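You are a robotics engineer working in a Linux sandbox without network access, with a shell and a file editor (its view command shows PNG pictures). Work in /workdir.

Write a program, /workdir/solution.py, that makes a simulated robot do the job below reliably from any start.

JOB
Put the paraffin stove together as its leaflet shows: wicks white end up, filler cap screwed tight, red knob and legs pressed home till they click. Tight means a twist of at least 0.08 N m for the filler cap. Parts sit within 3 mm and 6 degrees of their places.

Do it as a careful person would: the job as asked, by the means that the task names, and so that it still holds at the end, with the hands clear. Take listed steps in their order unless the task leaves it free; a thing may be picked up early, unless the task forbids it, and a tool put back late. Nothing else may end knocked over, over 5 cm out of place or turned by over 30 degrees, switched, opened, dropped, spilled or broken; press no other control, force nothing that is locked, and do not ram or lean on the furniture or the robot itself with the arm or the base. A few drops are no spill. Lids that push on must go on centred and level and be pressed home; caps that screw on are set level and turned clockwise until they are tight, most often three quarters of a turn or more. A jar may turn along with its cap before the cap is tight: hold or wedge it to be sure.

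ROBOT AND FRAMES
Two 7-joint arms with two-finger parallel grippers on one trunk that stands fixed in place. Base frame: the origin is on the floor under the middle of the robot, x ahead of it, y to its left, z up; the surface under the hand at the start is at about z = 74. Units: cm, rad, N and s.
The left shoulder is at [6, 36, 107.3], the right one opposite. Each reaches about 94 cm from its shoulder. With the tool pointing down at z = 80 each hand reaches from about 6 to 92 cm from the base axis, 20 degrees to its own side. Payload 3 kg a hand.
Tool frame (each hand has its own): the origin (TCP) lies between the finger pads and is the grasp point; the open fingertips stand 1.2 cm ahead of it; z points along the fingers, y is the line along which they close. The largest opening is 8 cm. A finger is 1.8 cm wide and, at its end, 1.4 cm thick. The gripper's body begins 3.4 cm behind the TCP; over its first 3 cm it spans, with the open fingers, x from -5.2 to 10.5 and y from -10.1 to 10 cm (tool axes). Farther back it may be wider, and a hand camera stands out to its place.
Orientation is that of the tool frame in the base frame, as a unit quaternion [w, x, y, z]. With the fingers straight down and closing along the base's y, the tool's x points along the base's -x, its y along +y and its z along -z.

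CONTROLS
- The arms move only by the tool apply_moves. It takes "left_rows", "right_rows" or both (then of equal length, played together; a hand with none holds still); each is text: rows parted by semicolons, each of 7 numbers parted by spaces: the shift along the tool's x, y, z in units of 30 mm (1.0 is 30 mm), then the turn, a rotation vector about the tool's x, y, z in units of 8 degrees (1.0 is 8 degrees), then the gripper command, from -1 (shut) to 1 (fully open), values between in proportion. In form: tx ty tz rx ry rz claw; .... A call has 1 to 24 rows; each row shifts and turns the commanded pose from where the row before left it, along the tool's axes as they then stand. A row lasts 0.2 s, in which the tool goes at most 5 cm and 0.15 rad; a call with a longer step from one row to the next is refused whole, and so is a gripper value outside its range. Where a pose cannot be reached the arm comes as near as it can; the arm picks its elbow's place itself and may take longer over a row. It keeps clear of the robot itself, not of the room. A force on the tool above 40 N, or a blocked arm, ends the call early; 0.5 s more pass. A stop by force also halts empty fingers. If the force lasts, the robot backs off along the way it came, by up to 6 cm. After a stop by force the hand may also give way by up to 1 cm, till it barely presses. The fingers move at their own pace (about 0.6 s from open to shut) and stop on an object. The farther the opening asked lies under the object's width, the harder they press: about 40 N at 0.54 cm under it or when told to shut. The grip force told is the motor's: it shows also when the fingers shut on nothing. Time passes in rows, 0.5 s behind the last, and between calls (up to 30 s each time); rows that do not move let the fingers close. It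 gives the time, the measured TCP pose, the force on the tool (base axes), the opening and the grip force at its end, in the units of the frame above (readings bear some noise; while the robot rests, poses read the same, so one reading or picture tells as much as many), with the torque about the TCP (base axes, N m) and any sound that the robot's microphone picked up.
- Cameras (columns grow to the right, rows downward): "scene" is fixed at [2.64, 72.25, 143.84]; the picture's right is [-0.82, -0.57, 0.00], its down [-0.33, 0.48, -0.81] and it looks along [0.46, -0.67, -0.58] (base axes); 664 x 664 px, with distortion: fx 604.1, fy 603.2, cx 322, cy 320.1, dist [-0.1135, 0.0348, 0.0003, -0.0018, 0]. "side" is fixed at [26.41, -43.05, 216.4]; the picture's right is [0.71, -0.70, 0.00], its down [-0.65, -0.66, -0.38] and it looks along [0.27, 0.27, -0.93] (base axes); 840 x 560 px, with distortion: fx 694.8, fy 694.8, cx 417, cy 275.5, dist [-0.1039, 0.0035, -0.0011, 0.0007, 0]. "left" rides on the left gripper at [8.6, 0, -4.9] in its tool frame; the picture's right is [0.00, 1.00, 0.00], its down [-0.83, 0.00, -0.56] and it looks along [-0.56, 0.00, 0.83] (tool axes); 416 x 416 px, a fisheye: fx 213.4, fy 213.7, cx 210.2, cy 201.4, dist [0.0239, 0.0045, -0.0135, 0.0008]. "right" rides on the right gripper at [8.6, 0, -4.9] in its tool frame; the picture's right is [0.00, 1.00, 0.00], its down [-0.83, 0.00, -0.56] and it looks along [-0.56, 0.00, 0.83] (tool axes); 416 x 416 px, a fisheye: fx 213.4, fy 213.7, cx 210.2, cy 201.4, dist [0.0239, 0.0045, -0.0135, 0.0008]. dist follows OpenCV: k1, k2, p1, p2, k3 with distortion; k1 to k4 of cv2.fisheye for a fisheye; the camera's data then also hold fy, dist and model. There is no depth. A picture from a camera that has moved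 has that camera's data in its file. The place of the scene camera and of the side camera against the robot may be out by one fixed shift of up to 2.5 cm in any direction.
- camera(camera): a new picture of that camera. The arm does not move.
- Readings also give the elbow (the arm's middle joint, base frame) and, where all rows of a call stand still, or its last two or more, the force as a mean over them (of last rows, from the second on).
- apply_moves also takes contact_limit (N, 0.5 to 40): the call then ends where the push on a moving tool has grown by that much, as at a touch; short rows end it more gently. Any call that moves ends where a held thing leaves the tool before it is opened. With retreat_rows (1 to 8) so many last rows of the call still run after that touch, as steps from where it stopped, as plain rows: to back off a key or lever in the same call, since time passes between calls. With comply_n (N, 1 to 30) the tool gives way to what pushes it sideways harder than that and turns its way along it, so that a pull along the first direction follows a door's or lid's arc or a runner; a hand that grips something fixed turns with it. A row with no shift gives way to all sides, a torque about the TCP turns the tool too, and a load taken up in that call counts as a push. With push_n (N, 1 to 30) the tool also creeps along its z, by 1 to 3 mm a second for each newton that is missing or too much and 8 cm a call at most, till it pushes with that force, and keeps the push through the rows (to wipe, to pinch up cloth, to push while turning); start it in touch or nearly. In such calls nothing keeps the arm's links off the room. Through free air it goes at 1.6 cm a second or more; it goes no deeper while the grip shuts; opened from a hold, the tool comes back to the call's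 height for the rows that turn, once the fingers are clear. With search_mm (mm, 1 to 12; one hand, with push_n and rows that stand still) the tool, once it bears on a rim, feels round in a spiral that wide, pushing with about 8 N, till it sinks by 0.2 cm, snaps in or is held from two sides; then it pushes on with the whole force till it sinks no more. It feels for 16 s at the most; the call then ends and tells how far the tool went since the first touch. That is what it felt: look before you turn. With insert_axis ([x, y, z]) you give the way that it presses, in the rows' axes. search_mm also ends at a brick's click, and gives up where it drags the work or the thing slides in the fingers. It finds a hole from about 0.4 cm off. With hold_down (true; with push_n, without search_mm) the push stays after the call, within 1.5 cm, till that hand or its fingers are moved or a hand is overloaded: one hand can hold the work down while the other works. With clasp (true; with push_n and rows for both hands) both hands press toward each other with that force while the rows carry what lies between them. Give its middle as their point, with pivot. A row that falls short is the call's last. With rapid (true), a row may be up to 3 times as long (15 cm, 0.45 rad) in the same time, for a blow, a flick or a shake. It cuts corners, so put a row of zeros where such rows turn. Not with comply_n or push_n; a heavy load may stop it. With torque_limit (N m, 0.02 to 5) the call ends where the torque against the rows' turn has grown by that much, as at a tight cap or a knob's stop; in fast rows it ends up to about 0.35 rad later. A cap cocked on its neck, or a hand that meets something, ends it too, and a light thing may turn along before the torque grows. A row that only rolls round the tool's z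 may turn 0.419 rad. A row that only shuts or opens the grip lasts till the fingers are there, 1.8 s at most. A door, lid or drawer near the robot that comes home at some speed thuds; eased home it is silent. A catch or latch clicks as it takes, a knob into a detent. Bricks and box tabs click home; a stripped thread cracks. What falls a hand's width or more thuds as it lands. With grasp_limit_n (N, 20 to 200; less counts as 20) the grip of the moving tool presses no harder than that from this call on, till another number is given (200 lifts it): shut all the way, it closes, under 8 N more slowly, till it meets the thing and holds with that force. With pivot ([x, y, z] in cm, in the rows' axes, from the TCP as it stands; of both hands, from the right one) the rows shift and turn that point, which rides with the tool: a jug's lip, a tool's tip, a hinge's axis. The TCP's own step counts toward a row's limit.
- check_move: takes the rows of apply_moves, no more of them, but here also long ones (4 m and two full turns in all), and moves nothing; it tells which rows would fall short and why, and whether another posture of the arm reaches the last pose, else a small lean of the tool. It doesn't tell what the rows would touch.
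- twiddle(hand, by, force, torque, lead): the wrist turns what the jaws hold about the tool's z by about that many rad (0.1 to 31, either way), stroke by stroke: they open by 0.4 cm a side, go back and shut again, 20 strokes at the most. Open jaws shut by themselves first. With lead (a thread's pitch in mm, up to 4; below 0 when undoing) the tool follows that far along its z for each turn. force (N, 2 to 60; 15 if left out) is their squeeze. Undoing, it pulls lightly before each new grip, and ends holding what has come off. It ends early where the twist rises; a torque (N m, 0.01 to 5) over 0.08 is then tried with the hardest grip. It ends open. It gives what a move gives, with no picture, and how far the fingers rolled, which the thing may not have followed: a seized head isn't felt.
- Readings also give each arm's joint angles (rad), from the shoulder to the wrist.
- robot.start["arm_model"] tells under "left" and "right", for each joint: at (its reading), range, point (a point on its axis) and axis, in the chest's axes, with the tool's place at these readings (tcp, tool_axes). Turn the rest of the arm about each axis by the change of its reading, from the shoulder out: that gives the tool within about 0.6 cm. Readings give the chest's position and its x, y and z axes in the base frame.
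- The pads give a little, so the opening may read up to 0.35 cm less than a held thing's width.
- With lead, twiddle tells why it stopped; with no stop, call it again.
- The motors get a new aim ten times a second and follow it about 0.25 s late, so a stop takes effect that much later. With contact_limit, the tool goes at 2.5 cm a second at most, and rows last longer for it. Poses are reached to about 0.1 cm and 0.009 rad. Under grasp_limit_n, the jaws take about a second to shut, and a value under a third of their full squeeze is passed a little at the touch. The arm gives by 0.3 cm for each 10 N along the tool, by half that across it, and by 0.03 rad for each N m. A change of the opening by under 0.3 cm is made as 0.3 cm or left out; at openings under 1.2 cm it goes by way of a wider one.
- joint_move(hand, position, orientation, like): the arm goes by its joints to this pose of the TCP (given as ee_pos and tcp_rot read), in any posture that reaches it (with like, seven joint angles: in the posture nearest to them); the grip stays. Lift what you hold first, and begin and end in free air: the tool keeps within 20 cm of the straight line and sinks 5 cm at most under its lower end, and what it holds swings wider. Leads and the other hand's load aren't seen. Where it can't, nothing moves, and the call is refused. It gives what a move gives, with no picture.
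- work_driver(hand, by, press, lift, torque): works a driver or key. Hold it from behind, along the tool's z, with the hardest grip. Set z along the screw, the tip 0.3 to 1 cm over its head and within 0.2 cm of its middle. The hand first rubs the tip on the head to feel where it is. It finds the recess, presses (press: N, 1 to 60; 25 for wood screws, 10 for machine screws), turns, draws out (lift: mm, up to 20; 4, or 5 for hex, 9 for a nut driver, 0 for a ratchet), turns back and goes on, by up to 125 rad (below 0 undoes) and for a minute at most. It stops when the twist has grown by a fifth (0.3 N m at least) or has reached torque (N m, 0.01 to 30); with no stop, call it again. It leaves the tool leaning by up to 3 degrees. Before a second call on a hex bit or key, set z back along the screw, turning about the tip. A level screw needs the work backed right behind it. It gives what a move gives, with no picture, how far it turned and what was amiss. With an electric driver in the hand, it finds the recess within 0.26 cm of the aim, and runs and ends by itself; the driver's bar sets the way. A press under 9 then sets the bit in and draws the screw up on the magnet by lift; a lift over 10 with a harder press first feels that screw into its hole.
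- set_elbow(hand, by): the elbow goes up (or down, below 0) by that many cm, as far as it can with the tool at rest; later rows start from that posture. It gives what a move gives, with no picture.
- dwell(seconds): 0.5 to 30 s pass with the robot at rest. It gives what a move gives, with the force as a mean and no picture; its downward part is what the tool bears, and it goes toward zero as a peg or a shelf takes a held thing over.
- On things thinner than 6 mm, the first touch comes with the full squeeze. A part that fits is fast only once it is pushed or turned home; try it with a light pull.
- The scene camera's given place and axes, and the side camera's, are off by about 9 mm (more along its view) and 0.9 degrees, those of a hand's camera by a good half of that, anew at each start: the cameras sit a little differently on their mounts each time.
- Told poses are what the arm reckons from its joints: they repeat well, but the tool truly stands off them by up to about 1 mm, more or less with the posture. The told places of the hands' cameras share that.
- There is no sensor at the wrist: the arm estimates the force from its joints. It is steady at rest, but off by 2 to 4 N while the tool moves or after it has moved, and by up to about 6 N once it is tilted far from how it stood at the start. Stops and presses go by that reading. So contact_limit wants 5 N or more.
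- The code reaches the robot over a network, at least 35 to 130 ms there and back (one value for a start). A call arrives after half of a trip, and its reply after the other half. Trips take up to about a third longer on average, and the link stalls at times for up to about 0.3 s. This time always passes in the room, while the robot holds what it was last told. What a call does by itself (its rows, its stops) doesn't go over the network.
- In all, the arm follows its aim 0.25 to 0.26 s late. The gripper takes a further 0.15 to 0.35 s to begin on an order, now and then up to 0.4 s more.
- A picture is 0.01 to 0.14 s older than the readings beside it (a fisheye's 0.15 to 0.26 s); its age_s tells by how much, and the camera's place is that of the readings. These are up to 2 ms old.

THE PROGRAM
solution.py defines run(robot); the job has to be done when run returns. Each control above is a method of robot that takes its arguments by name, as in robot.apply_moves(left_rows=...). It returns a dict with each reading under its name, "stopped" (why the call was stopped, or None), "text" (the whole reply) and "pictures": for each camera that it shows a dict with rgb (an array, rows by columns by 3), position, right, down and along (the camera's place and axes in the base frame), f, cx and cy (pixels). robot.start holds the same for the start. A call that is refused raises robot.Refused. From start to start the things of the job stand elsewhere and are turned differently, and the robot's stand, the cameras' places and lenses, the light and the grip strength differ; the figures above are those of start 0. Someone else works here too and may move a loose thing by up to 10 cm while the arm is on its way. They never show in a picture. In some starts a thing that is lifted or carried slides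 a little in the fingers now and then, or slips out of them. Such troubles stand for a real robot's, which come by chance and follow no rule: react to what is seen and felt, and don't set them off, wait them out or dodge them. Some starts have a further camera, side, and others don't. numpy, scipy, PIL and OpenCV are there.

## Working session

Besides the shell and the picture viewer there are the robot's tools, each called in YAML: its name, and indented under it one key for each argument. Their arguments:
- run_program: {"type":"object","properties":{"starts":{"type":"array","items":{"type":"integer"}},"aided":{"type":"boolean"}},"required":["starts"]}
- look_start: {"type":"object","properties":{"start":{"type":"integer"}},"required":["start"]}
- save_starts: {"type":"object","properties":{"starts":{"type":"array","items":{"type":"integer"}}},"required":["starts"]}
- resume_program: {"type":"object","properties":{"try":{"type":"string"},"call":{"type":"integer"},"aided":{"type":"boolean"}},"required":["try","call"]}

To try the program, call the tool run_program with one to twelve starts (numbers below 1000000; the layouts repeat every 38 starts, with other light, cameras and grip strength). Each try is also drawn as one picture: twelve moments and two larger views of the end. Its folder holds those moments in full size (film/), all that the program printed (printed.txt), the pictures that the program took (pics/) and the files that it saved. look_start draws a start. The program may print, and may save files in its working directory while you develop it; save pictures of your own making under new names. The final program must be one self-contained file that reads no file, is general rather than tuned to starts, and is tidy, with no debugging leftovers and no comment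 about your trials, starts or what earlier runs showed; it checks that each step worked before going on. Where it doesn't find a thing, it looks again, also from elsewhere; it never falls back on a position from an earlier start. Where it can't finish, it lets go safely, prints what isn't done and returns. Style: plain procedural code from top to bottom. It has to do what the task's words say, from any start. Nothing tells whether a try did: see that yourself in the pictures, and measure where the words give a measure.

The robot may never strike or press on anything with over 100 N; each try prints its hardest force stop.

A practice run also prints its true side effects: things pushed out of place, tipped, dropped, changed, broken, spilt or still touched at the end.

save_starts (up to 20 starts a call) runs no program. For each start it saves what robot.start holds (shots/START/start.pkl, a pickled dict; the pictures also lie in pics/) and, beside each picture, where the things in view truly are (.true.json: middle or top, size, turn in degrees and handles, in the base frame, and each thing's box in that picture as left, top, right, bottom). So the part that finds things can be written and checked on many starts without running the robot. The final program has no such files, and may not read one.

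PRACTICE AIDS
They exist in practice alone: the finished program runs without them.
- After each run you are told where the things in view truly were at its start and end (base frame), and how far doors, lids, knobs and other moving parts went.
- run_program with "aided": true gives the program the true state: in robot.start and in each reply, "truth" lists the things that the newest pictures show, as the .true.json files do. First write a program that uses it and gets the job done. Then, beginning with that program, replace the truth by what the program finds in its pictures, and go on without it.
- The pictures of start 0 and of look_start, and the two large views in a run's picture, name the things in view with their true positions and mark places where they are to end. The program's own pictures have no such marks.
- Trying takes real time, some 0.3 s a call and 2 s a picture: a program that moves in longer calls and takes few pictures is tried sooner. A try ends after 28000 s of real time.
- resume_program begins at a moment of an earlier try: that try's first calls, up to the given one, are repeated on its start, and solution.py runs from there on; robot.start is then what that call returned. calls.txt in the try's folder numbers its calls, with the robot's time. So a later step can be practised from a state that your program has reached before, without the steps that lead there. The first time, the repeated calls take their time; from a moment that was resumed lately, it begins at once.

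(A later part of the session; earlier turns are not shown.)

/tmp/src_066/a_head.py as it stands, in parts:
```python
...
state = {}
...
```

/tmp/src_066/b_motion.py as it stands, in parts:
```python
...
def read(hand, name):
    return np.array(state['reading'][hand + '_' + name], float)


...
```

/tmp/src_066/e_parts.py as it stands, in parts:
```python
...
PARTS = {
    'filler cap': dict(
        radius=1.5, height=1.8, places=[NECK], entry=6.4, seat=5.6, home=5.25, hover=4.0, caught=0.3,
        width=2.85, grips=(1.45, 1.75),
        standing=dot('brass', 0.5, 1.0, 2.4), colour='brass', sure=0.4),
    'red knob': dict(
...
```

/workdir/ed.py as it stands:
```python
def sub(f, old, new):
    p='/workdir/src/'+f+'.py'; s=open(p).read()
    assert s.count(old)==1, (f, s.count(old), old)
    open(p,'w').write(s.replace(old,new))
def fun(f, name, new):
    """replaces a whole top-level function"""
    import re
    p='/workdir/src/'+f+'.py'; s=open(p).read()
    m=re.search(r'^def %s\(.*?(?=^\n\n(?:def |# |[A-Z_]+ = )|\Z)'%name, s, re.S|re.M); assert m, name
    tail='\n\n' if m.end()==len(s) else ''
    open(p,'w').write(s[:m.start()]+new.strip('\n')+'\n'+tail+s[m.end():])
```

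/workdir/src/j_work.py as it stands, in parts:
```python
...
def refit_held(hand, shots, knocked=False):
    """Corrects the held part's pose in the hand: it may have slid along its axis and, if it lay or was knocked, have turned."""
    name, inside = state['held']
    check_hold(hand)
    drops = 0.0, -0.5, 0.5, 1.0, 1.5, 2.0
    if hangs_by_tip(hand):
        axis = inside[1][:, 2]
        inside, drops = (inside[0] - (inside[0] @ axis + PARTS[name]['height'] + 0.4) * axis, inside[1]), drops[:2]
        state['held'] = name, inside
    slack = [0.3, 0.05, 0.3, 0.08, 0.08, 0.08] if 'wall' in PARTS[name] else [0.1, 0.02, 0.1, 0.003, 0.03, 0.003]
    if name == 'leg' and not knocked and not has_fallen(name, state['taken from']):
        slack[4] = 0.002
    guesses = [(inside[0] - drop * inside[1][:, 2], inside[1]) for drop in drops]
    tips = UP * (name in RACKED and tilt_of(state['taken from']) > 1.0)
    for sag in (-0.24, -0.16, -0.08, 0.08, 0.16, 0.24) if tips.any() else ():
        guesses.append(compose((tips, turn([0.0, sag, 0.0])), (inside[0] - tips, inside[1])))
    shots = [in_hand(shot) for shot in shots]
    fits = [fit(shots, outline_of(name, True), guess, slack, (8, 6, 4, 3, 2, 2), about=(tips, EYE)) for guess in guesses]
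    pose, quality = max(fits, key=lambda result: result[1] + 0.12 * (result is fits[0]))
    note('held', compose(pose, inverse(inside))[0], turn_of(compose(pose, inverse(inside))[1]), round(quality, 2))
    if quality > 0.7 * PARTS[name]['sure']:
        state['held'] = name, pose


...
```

run_program:
  starts: [26,31,37,5,20,23]
  aided: true

```text
start 26: the program ran to its end; ended at 464 s after 243 calls; force stops 0; side effects: none; picture: runs/067_start26/film.png
truly, at the start (base frame, cm): stove tank middle [54.5, 7.3, 79.1], turned -90.0 degrees; wick middle [45.6, -10.3, 77.5], turned -90.0 degrees; wick middle [45.6, -14.3, 77.5], turned -90.0 degrees; wick middle [45.7, -18.3, 77.5], turned -90.0 degrees; wick middle [45.7, -22.3, 77.5], turned -90.0 degrees; wick middle [50.6, -10.3, 77.5], turned -90.0 degrees; wick middle [50.6, -14.3, 77.5], turned -90.0 degrees; wick middle [50.7, -18.3, 77.5], turned -90.0 degrees; heat shield middle [71.4, -34.0, 79.6], turned -166.0 degrees; wick middle [50.7, -22.3, 77.5], turned -90.0 degrees; inner flame sleeve middle [47.9, -41.6, 76.8], turned 5.0 degrees; outer flame sleeve middle [76.1, -16.0, 79.1], turned -104.0 degrees; pan support middle [61.5, 42.0, 76.6], turned 89.0 degrees; stove leg middle [45.7, 40.7, 81.5], turned -90.0 degrees; stove leg middle [45.7, 35.2, 81.5], turned -90.0 degrees; filler cap middle [54.5, 24.4, 76.1], turned -12.0 degrees
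truly, at the end (base frame, cm): stove tank middle [54.5, 7.3, 79.1], turned -90.0 degrees; wick middle [45.6, -10.3, 77.5], turned -90.0 degrees; wick middle [45.6, -14.3, 77.5], turned -90.0 degrees; wick middle [45.7, -18.3, 77.5], turned -90.0 degrees; wick middle [45.7, -22.3, 77.5], turned -90.0 degrees; wick middle [50.6, -10.3, 77.5], turned -90.0 degrees; wick middle [50.6, -14.3, 77.5], turned -90.0 degrees; wick middle [50.7, -18.3, 77.5], turned -90.0 degrees; heat shield middle [54.5, 7.2, 86.3], turned -123.0 degrees; wick middle [50.7, -22.3, 77.5], turned -90.0 degrees; inner flame sleeve middle [47.9, -41.6, 76.8], turned 5.0 degrees; outer flame sleeve middle [76.1, -16.0, 79.1], turned -104.0 degrees; pan support middle [61.5, 42.0, 76.6], turned 89.0 degrees; stove leg middle [45.3, 7.2, 86.7], turned -54.0 degrees; stove leg middle [59.0, 15.3, 86.7], turned -152.0 degrees; filler cap middle [54.5, 24.4, 76.1], turned -12.0 degrees
Trying again: stopped in row 4 (right hand): the held thing left the tool; the commanded pose is now the measured one

start 31: the program ran to its end; ended at 349 s after 180 calls; force stops 0; side effects: none; picture: runs/067_start31/film.png
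truly, at the start (base frame, cm): stove tank middle [55.1, -5.2, 79.1], turned -93.0 degrees; wick middle [45.3, -22.3, 77.5], turned -93.0 degrees; wick middle [45.1, -26.3, 77.5], turned -93.0 degrees; wick middle [44.9, -30.3, 77.5], turned -93.0 degrees; wick middle [44.7, -34.3, 77.5], turned -93.0 degrees; wick middle [50.3, -22.5, 77.5], turned -93.0 degrees; wick middle [50.1, -26.5, 77.5], turned -93.0 degrees; wick middle [49.9, -30.5, 77.5], turned -93.0 degrees; heat shield middle [64.1, -46.0, 80.0], turned -150.0 degrees; wick middle [49.7, -34.5, 77.5], turned -93.0 degrees; inner flame sleeve middle [41.4, -45.2, 79.5], turned -46.0 degrees; outer flame sleeve middle [77.7, 3.2, 79.0], turned -77.0 degrees; pan support middle [61.9, 29.4, 76.6], turned 93.0 degrees; stove leg middle [48.3, 28.6, 81.5], turned -93.0 degrees; stove leg middle [48.0, 23.2, 81.5], turned -93.0 degrees; filler cap middle [44.0, 27.7, 76.1], turned 102.0 degrees
truly, at the end (base frame, cm): stove tank middle [55.1, -5.2, 79.1], turned -93.0 degrees; wick middle [45.3, -22.3, 77.5], turned -93.0 degrees; wick middle [45.1, -26.3, 77.5], turned -93.0 degrees; wick middle [44.9, -30.3, 77.5], turned -93.0 degrees; wick middle [44.7, -34.3, 77.5], turned -93.0 degrees; wick middle [50.3, -22.5, 77.5], turned -93.0 degrees; wick middle [50.1, -26.5, 77.5], turned -93.0 degrees; wick middle [49.9, -30.5, 77.5], turned -93.0 degrees; heat shield middle [55.1, -5.2, 86.3], turned -107.0 degrees; wick middle [49.7, -34.5, 77.5], turned -93.0 degrees; inner flame sleeve middle [41.4, -45.2, 79.5], turned -46.0 degrees; outer flame sleeve middle [77.7, 3.2, 79.0], turned -77.0 degrees; pan support middle [61.9, 29.4, 76.6], turned 93.0 degrees; stove leg middle [45.9, -4.8, 86.7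], turned -53.0 degrees; stove leg middle [60.1, 2.5, 86.7], turned -137.0 degrees; filler cap middle [44.0, 27.7, 76.1], turned 102.0 degrees

start 37: the program ran to its end; ended at 756 s after 329 calls; force stops 0; side effects: none; picture: runs/067_start37/film.png
truly, at the start (base frame, cm): stove tank middle [60.4, -10.4, 79.1], turned -90.0 degrees; wick middle [51.3, -27.9, 77.5], turned -90.0 degrees; wick middle [51.3, -31.9, 77.5], turned -90.0 degrees; wick middle [51.3, -35.9, 77.5], turned -90.0 degrees; wick middle [51.3, -39.9, 77.5], turned -90.0 degrees; wick middle [56.3, -27.9, 77.5], turned -90.0 degrees; wick middle [56.3, -31.9, 77.5], turned -90.0 degrees; wick middle [56.3, -35.9, 77.5], turned -90.0 degrees; heat shield middle [76.2, -50.1, 79.7], turned 70.0 degrees; wick middle [56.3, -39.9, 77.5], turned -90.0 degrees; inner flame sleeve middle [50.5, -51.2, 79.5], turned -92.0 degrees; outer flame sleeve middle [82.6, -1.8, 79.0], turned -77.0 degrees; pan support middle [76.8, 20.2, 76.6], turned -176.0 degrees; stove leg middle [51.9, 23.1, 81.5], turned -90.0 degrees; stove leg middle [51.9, 17.6, 81.5], turned -90.0 degrees; filler cap middle [46.3, 8.7, 75.5], turned 20.0 degrees
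truly, at the end (base frame, cm): stove tank middle [60.4, -10.4, 79.1], turned -90.0 degrees; wick middle [51.3, -27.9, 77.5], turned -90.0 degrees; wick middle [51.3, -31.9, 77.5], turned -90.0 degrees; wick middle [51.3, -35.9, 77.5], turned -90.0 degrees; wick middle [51.3, -39.9, 77.5], turned -90.0 degrees; wick middle [56.3, -27.9, 77.5], turned -90.0 degrees; wick middle [56.3, -31.9, 77.5], turned -90.0 degrees; wick middle [56.3, -35.9, 77.5], turned -90.0 degrees; heat shield middle [60.3, -10.4, 86.3], turned 100.0 degrees; wick middle [56.3, -39.9, 77.5], turned -90.0 degrees; inner flame sleeve middle [50.5, -51.2, 79.5], turned -92.0 degrees; outer flame sleeve middle [82.6, -1.8, 79.0], turned -77.0 degrees; pan support middle [76.8, 20.2, 76.6], turned -176.0 degrees; stove leg middle [65.0, -18.4, 86.7], turned 121.0 degrees; stove leg middle [65.0, -2.4, 86.7], turned -129.0 degrees; filler cap middle [46.3, 8.7, 75.5], turned 19.0 degrees
Trying again: stopped in row 4 (left hand): the held thing left the tool; the commanded pose is now the measured one

start 5: the program ran to its end; ended at 362 s after 185 calls; force stops 0; side effects: none; picture: runs/067_start5/film.png
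truly, at the start (base frame, cm): stove tank middle [69.4, -0.6, 79.1], turned 176.0 degrees; wick middle [46.7, -17.0, 77.5], turned -95.0 degrees; wick middle [46.3, -21.0, 77.5], turned -95.0 degrees; wick middle [46.0, -25.0, 77.5], turned -95.0 degrees; wick middle [45.6, -29.0, 77.5], turned -95.0 degrees; wick middle [51.7, -17.5, 77.5], turned -95.0 degrees; wick middle [51.3, -21.5, 77.5], turned -95.0 degrees; wick middle [50.9, -25.5, 77.5], turned -95.0 degrees; heat shield middle [64.3, -42.2, 80.0], turned 22.0 degrees; wick middle [50.6, -29.5, 77.5], turned -95.0 degrees; inner flame sleeve middle [49.7, -36.2, 79.5], turned -113.0 degrees; outer flame sleeve middle [64.0, -23.0, 79.3], turned 22.0 degrees; pan support middle [76.1, 30.6, 76.6], turned 52.0 degrees; stove leg middle [52.0, 33.7, 81.5], turned -95.0 degrees; stove leg middle [51.5, 28.2, 81.5], turned -95.0 degrees; filler cap middle [53.1, 24.0, 76.1], turned -85.0 degrees
truly, at the end (base frame, cm): stove tank middle [69.4, -0.6, 79.1], turned 176.0 degrees; wick middle [46.7, -17.0, 77.5], turned -95.0 degrees; wick middle [46.3, -21.0, 77.5], turned -95.0 degrees; wick middle [46.0, -25.0, 77.5], turned -95.0 degrees; wick middle [45.6, -29.0, 77.5], turned -95.0 degrees; wick middle [51.7, -17.5, 77.5], turned -95.0 degrees; wick middle [51.3, -21.5, 77.5], turned -95.0 degrees; wick middle [50.9, -25.5, 77.5], turned -95.0 degrees; heat shield middle [69.3, -0.6, 86.3], turned 41.0 degrees; wick middle [50.6, -29.5, 77.5], turned -95.0 degrees; inner flame sleeve middle [49.7, -36.2, 79.5], turned -113.0 degrees; outer flame sleeve middle [64.0, -23.0, 79.3], turned 22.0 degrees; pan support middle [76.1, 30.6, 76.6], turned 52.0 degrees; stove leg middle [77.0, -5.7, 86.7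], turned -45.0 degrees; stove leg middle [69.9, 8.6, 86.7], turned -125.0 degrees; filler cap middle [53.1, 24.0, 76.1], turned -85.0 degrees

start 20: the program ran to its end; ended at 474 s after 240 calls; force stops 0; side effects: none; picture: runs/067_start20/film.png
truly, at the start (base frame, cm): stove tank middle [65.5, -10.6, 79.1], turned -93.0 degrees; wick middle [55.5, -27.5, 77.5], turned -93.0 degrees; wick middle [55.3, -31.5, 77.5], turned -93.0 degrees; wick middle [55.1, -35.5, 77.5], turned -93.0 degrees; wick middle [54.9, -39.5, 77.5], turned -93.0 degrees; wick middle [60.5, -27.8, 77.5], turned -93.0 degrees; wick middle [60.3, -31.8, 77.5], turned -93.0 degrees; wick middle [60.1, -35.8, 77.5], turned -93.0 degrees; heat shield middle [77.9, -47.7, 80.0], turned -13.0 degrees; wick middle [59.9, -39.8, 77.5], turned -93.0 degrees; inner flame sleeve middle [52.2, -48.6, 79.5], turned -152.0 degrees; outer flame sleeve middle [86.1, -25.8, 79.1], turned 104.0 degrees; pan support middle [77.5, 19.8, 76.6], turned -76.0 degrees; stove leg middle [58.9, 23.3, 81.5], turned -93.0 degrees; stove leg middle [58.6, 17.9, 81.5], turned -93.0 degrees; filler cap middle [52.5, 10.0, 75.6], turned 176.0 degrees
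truly, at the end (base frame, cm): stove tank middle [65.5, -10.6, 79.1], turned -93.0 degrees; wick middle [55.5, -27.5, 77.5], turned -93.0 degrees; wick middle [55.3, -31.5, 77.5], turned -93.0 degrees; wick middle [55.1, -35.5, 77.5], turned -93.0 degrees; wick middle [54.9, -39.5, 77.5], turned -93.0 degrees; wick middle [60.5, -27.8, 77.5], turned -93.0 degrees; wick middle [60.3, -31.8, 77.5], turned -93.0 degrees; wick middle [60.1, -35.8, 77.5], turned -93.0 degrees; heat shield middle [65.5, -10.6, 86.3], turned 5.0 degrees; wick middle [59.9, -39.8, 77.5], turned -93.0 degrees; inner flame sleeve middle [52.2, -48.6, 79.5], turned -152.0 degrees; outer flame sleeve middle [86.1, -25.8, 79.1], turned 104.0 degrees; pan support middle [77.5, 19.8, 76.6], turned -76.0 degrees; stove leg middle [56.3, -10.1, 86.7], turned -57.0 degrees; stove leg middle [70.5, -2.9, 86.7], turned -142.0 degrees; filler cap middle [52.5, 10.0, 75.5], turned 176.0 degrees
Trying again: the heat shield is not where it was

start 23: the program ran to its end; ended at 423 s after 200 calls; force stops 0; side effects: none; picture: runs/067_start23/film.png
truly, at the start (base frame, cm): stove tank middle [67.7, -1.8, 79.1], turned 84.0 degrees; wick middle [55.7, -22.3, 77.5], turned -87.0 degrees; wick middle [55.9, -26.3, 77.5], turned -87.0 degrees; wick middle [56.2, -30.3, 77.5], turned -87.0 degrees; wick middle [56.4, -34.3, 77.5], turned -87.0 degrees; wick middle [60.7, -22.0, 77.5], turned -87.0 degrees; wick middle [60.9, -26.0, 77.5], turned -87.0 degrees; wick middle [61.1, -30.0, 77.5], turned -87.0 degrees; heat shield middle [78.9, -45.4, 80.0], turned -175.0 degrees; wick middle [61.4, -34.0, 77.5], turned -87.0 degrees; inner flame sleeve middle [63.6, -53.8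, 76.8], turned -174.0 degrees; outer flame sleeve middle [71.5, -27.1, 79.3], turned 18.0 degrees; pan support middle [71.9, 34.9, 76.6], turned -150.0 degrees; stove leg middle [53.2, 28.6, 81.5], turned -87.0 degrees; stove leg middle [53.5, 23.2, 81.5], turned -87.0 degrees; filler cap middle [70.7, 16.9, 76.1], turned -40.0 degrees
truly, at the end (base frame, cm): stove tank middle [67.7, -1.8, 79.1], turned 84.0 degrees; wick middle [55.7, -22.3, 77.5], turned -87.0 degrees; wick middle [55.9, -26.3, 77.5], turned -87.0 degrees; wick middle [56.2, -30.3, 77.5], turned -87.0 degrees; wick middle [56.4, -34.3, 77.5], turned -87.0 degrees; wick middle [60.7, -22.0, 77.5], turned -87.0 degrees; wick middle [60.9, -26.0, 77.5], turned -87.0 degrees; wick middle [61.1, -30.0, 77.5], turned -87.0 degrees; heat shield middle [67.7, -1.8, 86.3], turned -144.0 degrees; wick middle [61.4, -34.0, 77.5], turned -87.0 degrees; inner flame sleeve middle [63.6, -53.8, 76.8], turned -174.0 degrees; outer flame sleeve middle [71.5, -27.1, 79.3], turned 18.0 degrees; pan support middle [71.9, 34.9, 76.6], turned -150.0 degrees; stove leg middle [76.9, -2.7, 86.7], turned -3.0 degrees; stove leg middle [64.0, 6.6, 86.7], turned -95.0 degrees; filler cap middle [70.7, 16.9, 76.1], turned -40.0 degrees
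```

```bash
cd /workdir; for d in runs/067_*; do echo == $d; awk '/PLAN \(.leg/{p=1} p' $d/log.txt | grep -E "tip grip|held|touch|search|press|TROUBLE|spy over|stray" | cut -c6-150 | sed 's/ \+/ /g' | awk '{printf "%s | ", $0} /press|TROUBLE/{print ""}' | cut -c1-420; grep TROUBLE $d/log.txt | cut -c1-120; done
```

```text
== runs/067_start20
p51 NOTE tip grip 12.89 0.63 | p52 held [-0.09 0.01 -0.04] [-0. -0. 0.] 0.78 | p53 held [-0.01 0. -0.04] [ 0. 0. -0.] 0.76 | p53 spy over [([70.6, -2.8, 89.3], 0)] thought [70.57 -2.78 89.21] [([65.5, -10.6, 79.1], -93.0)] | p53 touch [ 0.06 -0.07 0.03] | p53 press 16 [70.65 -2.84 93.27] ['snap'] | 
p56 NOTE tip grip 12.9 0.6 | p57 held [ 0.01 -0.01 0.03] [ 0. -0. -0.] 0.76 | p58 held [ 0.02 -0. 0.04] [ 0. -0. -0.] 0.7 | p58 spy over [([56.3, -10.1, 89.3], 0)] thought [ 56.28 -10.16 89.15] [([65.5, -10.6, 79.1], -93.0)] | p58 touch [ 0.05 -0.05 -0.02] | p58 press 16 [ 56.41 -10.14 93.28] ['snap'] | 
p61 NOTE tip grip 13.0 0.6 | p62 held [-0. 0.01 0.06] [-0. -0. 0.] 0.61 | p63 held [-0.01 0.01 0.02] [-0. -0. 0.] 0.79 | p63 spy over [([56.3, -10.1, 86.7], 0)] thought [ 69.66 -18.88 89.16] [([65.5, -10.6, 79.1], -93.0)] | p63 touch [-0. 0.07 0.1 ] | p63 press 16 [ 69.73 -18.81 93.37] ['snap'] | 
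 142 p24 TROUBLE (('heat shield', 0),) the heat shield is not where it was 
== runs/067_start23
p29 NOTE tip grip 12.95 0.63 | p30 held [-0.01 0.01 -0.02] [-0. -0. 0.] 0.8 | p31 held [-0.01 0. -0. ] [-0. -0. -0.] 0.77 | p31 spy over [([64.1, 6.7, 89.3], 1)] thought [64.1 6.67 89.24] [([67.7, -1.8, 79.1], 84.0)] | p31 touch [-0.04 -0.02 0.09] | p31 press 16 [64.03 6.61 93.35] ['snap'] | 
p34 NOTE tip grip 12.88 0.66 | p35 held [-0.09 -0. -0.47] [ 0. 0. -0.] 0.71 | p36 held [-0.13 -0. -0.47] [ 0. 0. -0.] 0.66 | p36 spy over [([77.2, -2.7, 88.9], 0)] thought [77.03 -2.71 89.21] [([67.7, -1.8, 79.1], 84.0)] | p36 touch [ 0.02 -0.01 2.32] | p36 search {} [ 0.04 -0.01 2.32]  | p36 search {'search_mm': 4} [ 0.14 -0.04 2.08] the left tool went since the first touch: [0.09, -0.02, -0.23] | p36 search {} [ 0.
p41 NOTE tip grip 13.13 0.63 | p42 held [-0.05 0. -0.01] [-0. -0. 0.] 0.76 | p43 held [-0.02 -0.01 0.01] [ 0. -0. 0.] 0.72 | p43 spy over [([76.9, -2.7, 86.7], 0)] thought [62.33 -9.32 89.25] [([67.7, -1.8, 79.1], 84.0)] | p43 touch [ 0.02 -0.02 0.19] | p43 press 16 [62.49 -9.32 93.37] ['snap'] | 
== runs/067_start26
p48 NOTE tip grip 12.85 0.62 | p49 held [-0.02 0. -0.03] [-0. -0. 0.] 0.84 | p50 held [-0.01 0. -0.02] [ 0. -0. -0.] 0.81 | p50 spy over [([59.1, 15.3, 89.2], 0)] thought [59.08 15.29 89.2 ] [([54.5, 7.3, 79.1], -90.0)] | p50 touch [ 0.06 -0.02 0.09] | p50 press 16 [59.11 15.27 93.35] ['snap'] | 
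p53 NOTE tip grip 12.88 0.65 | p54 held [-0.05 -0.01 -0.05] [ 0. -0. -0.] 0.75 | p55 held [-0.01 -0.01 -0.07] [0. 0. 0.] 0.76 | p55 spy over [([45.3, 7.2, 89.3], 0)] thought [45.22 7.18 89.23] [([54.5, 7.3, 79.1], -90.0)] | p55 touch [0.03 0.01 0.04] | p55 press 16 [45.22 7.2 93.23] ['snap'] | 
p58 NOTE tip grip 12.78 0.65 | p59 held [-0.06 -0. 0.01] [ 0. -0. -0.] 0.77 | p60 held [-0.04 -0. 0.01] [ 0. -0. 0.] 0.8 | p60 spy over [([45.3, 7.2, 86.7], 0)] thought [59.1 -0.73 89.15] [([54.5, 7.3, 79.1], -90.0)] | p60 touch [ 0.02 -0.01 -0.15] | p60 press 16 [59.16 -0.72 93.09] ['snap'] | 
 150 p24 TROUBLE (('heat shield', 0),) stopped in row 4 (right hand): the held thing left the tool; the commanded pose i
== runs/067_start31
p29 NOTE tip grip 13.1 0.57 | p30 held [0.02 0.01 0.06] [-0. -0. 0.] 0.87 | p31 held [ 0.01 -0. 0.06] [ 0. -0. 0.] 0.8 | p31 spy over [([60.2, 2.5, 89.1], 0)] thought [60.28 2.56 89.23] [([55.1, -5.2, 79.1], -93.0)] | p31 touch [0.08 0. 0.21] | p31 press 16 [60.24 2.52 93.55] ['snap'] | 
p34 NOTE tip grip 13.13 0.57 | p35 held [-0.02 -0.01 0.03] [ 0. -0. -0.] 0.71 | p36 held [-0.01 -0.01 0.04] [ 0. -0. 0.] 0.71 | p36 spy over [([46.0, -4.8, 89.2], 0)] thought [46.01 -4.8 89.24] [([55.1, -5.2, 79.1], -93.0)] | p36 touch [ 0.05 -0.06 0.19] | p36 press 16 [45.98 -4.82 93.5 ] ['snap'] | 
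p39 NOTE tip grip 13.14 0.61 | p40 held [ 0. -0. 0.03] [-0. -0. -0.] 0.84 | p41 held [-0. -0. 0.06] [-0. -0. 0.] 0.89 | p41 spy over [([60.1, 2.5, 86.7], 0)] thought [ 59.52 -13.41 89.26] [([55.1, -5.2, 79.1], -93.0)] | p41 touch [-0.02 -0.01 0.18] | p41 press 16 [ 59.53 -13.48 93.5 ] ['snap'] | 
== runs/067_start37
p29 NOTE tip grip 12.76 0.64 | p30 held [ 0.03 0. -0.49] [-0. 0. -0.] 0.79 | p31 held [-0.09 0. -0.05] [ 0. -0. 0.] 0.65 | p31 spy over [([65.0, -2.3, 89.3], 0)] thought [64.97 -2.33 89.18] [([60.4, -10.4, 79.1], -90.0)] | p31 touch [ 0.01 -0.03 -0.07] | p31 press 16 [65.27 -2.41 93.18] [] | 
p31 press 22 [65.15 -2.41 92.83] ['snap'] | 
p34 NOTE tip grip 12.74 0.64 | p34 TROUBLE (('leg', 2),) stopped in row 4 (left hand): the held thing left the tool; the commanded pose is now the measured one  | 
p39 NOTE stray [-0.01 -0.01 0.35] 0.013 [0.21, 0.2, 0.17] | p62 NOTE tip grip 12.72 0.64 | p63 held [-0.06 -0.01 -0.05] [ 0. -0. -0.] 0.81 | p64 held [-0.03 -0.01 -0.03] [ 0. -0. 0.] 0.71 | p64 spy over [([65.0, -2.4, 86.7], 0)] thought [ 51.14 -10.41 89.19] [([60.4, -10.4, 79.1], -90.0)] | p64 touch [ 0.07 -0.07 -0.14] | p64 press 16 [ 51.21 -10.5 93.03] [] | 
p64 press 22 [ 51.2 -10.51 92.81] ['snap'] | 
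p75 held [0.25 0.01 0.05] [-0. 0. 0.] 0.81 | p76 held [-0.04 0.01 -0.04] [-0. 0.01 0. ] 0.82 | p83 held [0.02 0. 0.01] [-0. 0.01 0. ] 0.69 | p84 held [ 0.1 -0.01 -0.03] [ 0. -0.08 -0. ] 0.79 | p84 spy over [([65.0, -18.4, 89.3], 5)] thought [ 65.01 -18.46 89.13] [([60.4, -10.4, 79.1], -90.0)] | p84 touch [-0.04 -0.03 1.81] | p84 search {} [-0.01 -0.02 1.8 ]  | p84 search {'search_mm': 4} [ 0.09 0.1 -0.18] the right t
 272 p34 TROUBLE (('leg', 2),) stopped in row 4 (left hand): the held thing left the tool; the commanded pose is now the
== runs/067_start5
p29 NOTE tip grip 12.91 0.62 | p30 held [ 0.05 0. -0.01] [-0. 0. -0.] 0.75 | p31 held [ 0.02 0. -0.09] [ 0. 0. -0.] 0.72 | p31 spy over [([69.9, 8.7, 89.3], 0)] thought [69.84 8.69 89.24] [([69.4, -0.6, 79.1], 176.0)] | p31 touch [ 0.04 -0.05 0.1 ] | p31 press 16 [70.02 8.49 93.27] ['snap'] | 
p34 NOTE tip grip 12.75 0.65 | p35 held [-0.1 0.01 -0.09] [-0. -0. 0.] 0.84 | p36 held [-0.05 0.01 -0.11] [-0. 0. 0.] 0.89 | p36 spy over [([77.0, -5.8, 89.3], 0)] thought [77.05 -5.73 89.19] [([69.4, -0.6, 79.1], 176.0)] | p36 touch [-0.06 -0.04 -0.02] | p36 press 16 [77. -5.79 93.25] [] | 
p36 press 22 [77.02 -5.69 93.1 ] ['snap'] | 
p39 NOTE tip grip 13.06 0.57 | p40 held [0.04 0.01 0.08] [-0. -0. -0.] 0.86 | p41 held [0.01 0. 0.08] [-0. -0. 0.] 0.91 | p41 spy over [([69.9, 8.6, 86.7], 0)] thought [60.99 -4.66 89.25] [([69.4, -0.6, 79.1], 176.0)] | p41 touch [0.02 0.01 0.12] | p41 press 16 [61.1 -4.77 93.56] [] | 
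p41 press 22 [61.08 -4.73 93.35] ['snap'] | 
```

```bash
cd /workdir; grep -E " p3[4-9] " runs/067_start23/log.txt | grep -v tank | cut -c1-200; echo; grep -E " p(34|5[0-9]|6[0-2]|7[0-9]|8[0-9]) " runs/067_start37/log.txt | grep -E "PLAN|TROUBLE|stock leg|press|touch" | cut -c1-200; cat > /tmp/ed6.py <<'EOF'
exec(open('/workdir/ed.py').read())
sub('j_work', """        inside, drops = (inside[0] - (inside[0] @ axis + PARTS[name]['height'] + 0.4) * axis, inside[1]), drops[:2]
        state['held'] = name, inside
""", """        inside = inside[0] - (inside[0] @ axis + PARTS[name]['height'] + 0.4) * axis, inside[1]
        state['held'], drops = (name, inside), drops[:1 + knocked]
""")
EOF
python3 /tmp/ed6.py
```

```text
 254 p34 pick leg [53.27 28.65 75.2 ] shift [ 0.02 -0.05 -0.  ] 0.85
 268 p34 NOTE tip grip 12.88 0.66
 278 p35 held [-0.09 -0.   -0.47] [ 0.  0. -0.] 0.71
 289 p36 held [-0.13 -0.   -0.47] [ 0.  0. -0.] 0.66
 294 p36   spy over [([77.2, -2.7, 88.9], 0)] thought [77.03 -2.71 89.21] [([67.7, -1.8, 79.1], 84.0)]
 296 p36 touch [ 0.02 -0.01  2.32]
 298 p36 search {} [ 0.04 -0.01  2.32] 
 315 p36 search {'search_mm': 4} [ 0.14 -0.04  2.08] the left tool went since the first touch: [0.09, -0.02, -0.23]
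 317 p36 search {} [ 0.22 -0.17  2.07] 
 330 p37 held [-0.15 -0.01 -0.45] [ 0. -0. -0.] 0.63
 341 p38 held [-0.03  0.01 -0.02] [-0.   -0.02  0.  ] 0.61
 346 p38   spy over [([77.0, -2.7, 89.6], 1)] thought [77.05 -2.77 89.19] [([67.7, -1.8, 79.1], 84.0)]
 350 p38 touch [ 0.01 -0.09 -0.26]
 352 p38 press 16 [77.09 -2.86 92.99] ['snap']

 272 p34 TROUBLE (('leg', 2),) stopped in row 4 (left hand): the held thing left the tool; the commanded pose is now the measured one 
 449 p61 stock leg [52.12, 22.68, 78.43] t1.79 q0.76 s1.25; [52.01, 22.47, 75.61] t0.33 q0.24 s1.25;
 449 p61 PLAN ('leg', 2) left cost 1.32 src [51.93 28.66 75.2 ] tilt 0.00 grip [ 0.   0.  10.3] lean 0.00 yaws -1.00 -0.18 stretch 37.7 56.1
 609 p73 stock leg [53.27, 2.78, 75.74] t1.57 q0.74 s1.23; [64.63, 21.83, 76.08] t1.47 q0.22 s1.23;
 620 p73 PLAN ('leg', 0) right cost 1.90 src [53.27  2.78 75.74] tilt 1.57 grip [-1.06  0.    6.59] lean 1.30 yaws 1.05 1.75 stretch 64.6 55.7
 723 p84 touch [-0.04 -0.03  1.81]
 740 p84 search {'search_mm': 4} [ 0.09  0.1  -0.18] the right tool went since the first touch: [0.09, 0.11, -2.0]
 742 p84 press 16 [ 65.74 -19.1   86.92] ['snap']
```

```bash
cd /workdir; python3 final.py; cp solution.py /tmp/final_068.py; diff /tmp/final_066.py solution.py
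```

```text
unused top ['run'] twice set()
unused local get_to_know {'attempt'}
unused local prepare {'attempt'}
2279 lines; long: []
1743a1744,1748
> def hangs_by_tip(hand):
>     """Tells whether a leg has slid down so far that the fingers have closed on its thinner tip."""
>     return bool(state['held']) and state['held'][0] == 'leg' and 0.5 < read(hand, 'opening') < 0.79
> 
> 
1746c1751,1752
<     return state['jaws'][hand] == 0 and -min(0.35, 0.6 * width) < read(hand, 'opening') - width < 0.18
---
>     as_wide = -min(0.35, 0.6 * width) < read(hand, 'opening') - width < 0.18
>     return state['jaws'][hand] == 0 and (as_wide or hangs_by_tip(hand))
1817a1824,1828
>     drops = 0.0, -0.5, 0.5, 1.0, 1.5, 2.0
>     if hangs_by_tip(hand):
>         axis = inside[1][:, 2]
>         inside = inside[0] - (inside[0] @ axis + PARTS[name]['height'] + 0.4) * axis, inside[1]
>         state['held'], drops = (name, inside), drops[:1 + knocked]
1821c1832
<     guesses = [(inside[0] - slide * inside[1][:, 2], inside[1]) for slide in (0.0, -0.5, 0.5, 1.0, 1.5, 2.0)]
---
>     guesses = [(inside[0] - drop * inside[1][:, 2], inside[1]) for drop in drops]
1941c1952
<         if has_fallen(item[0], state['taken from']):
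---
>         if has_fallen(item[0], state['taken from']) or hangs_by_tip(hand):
```

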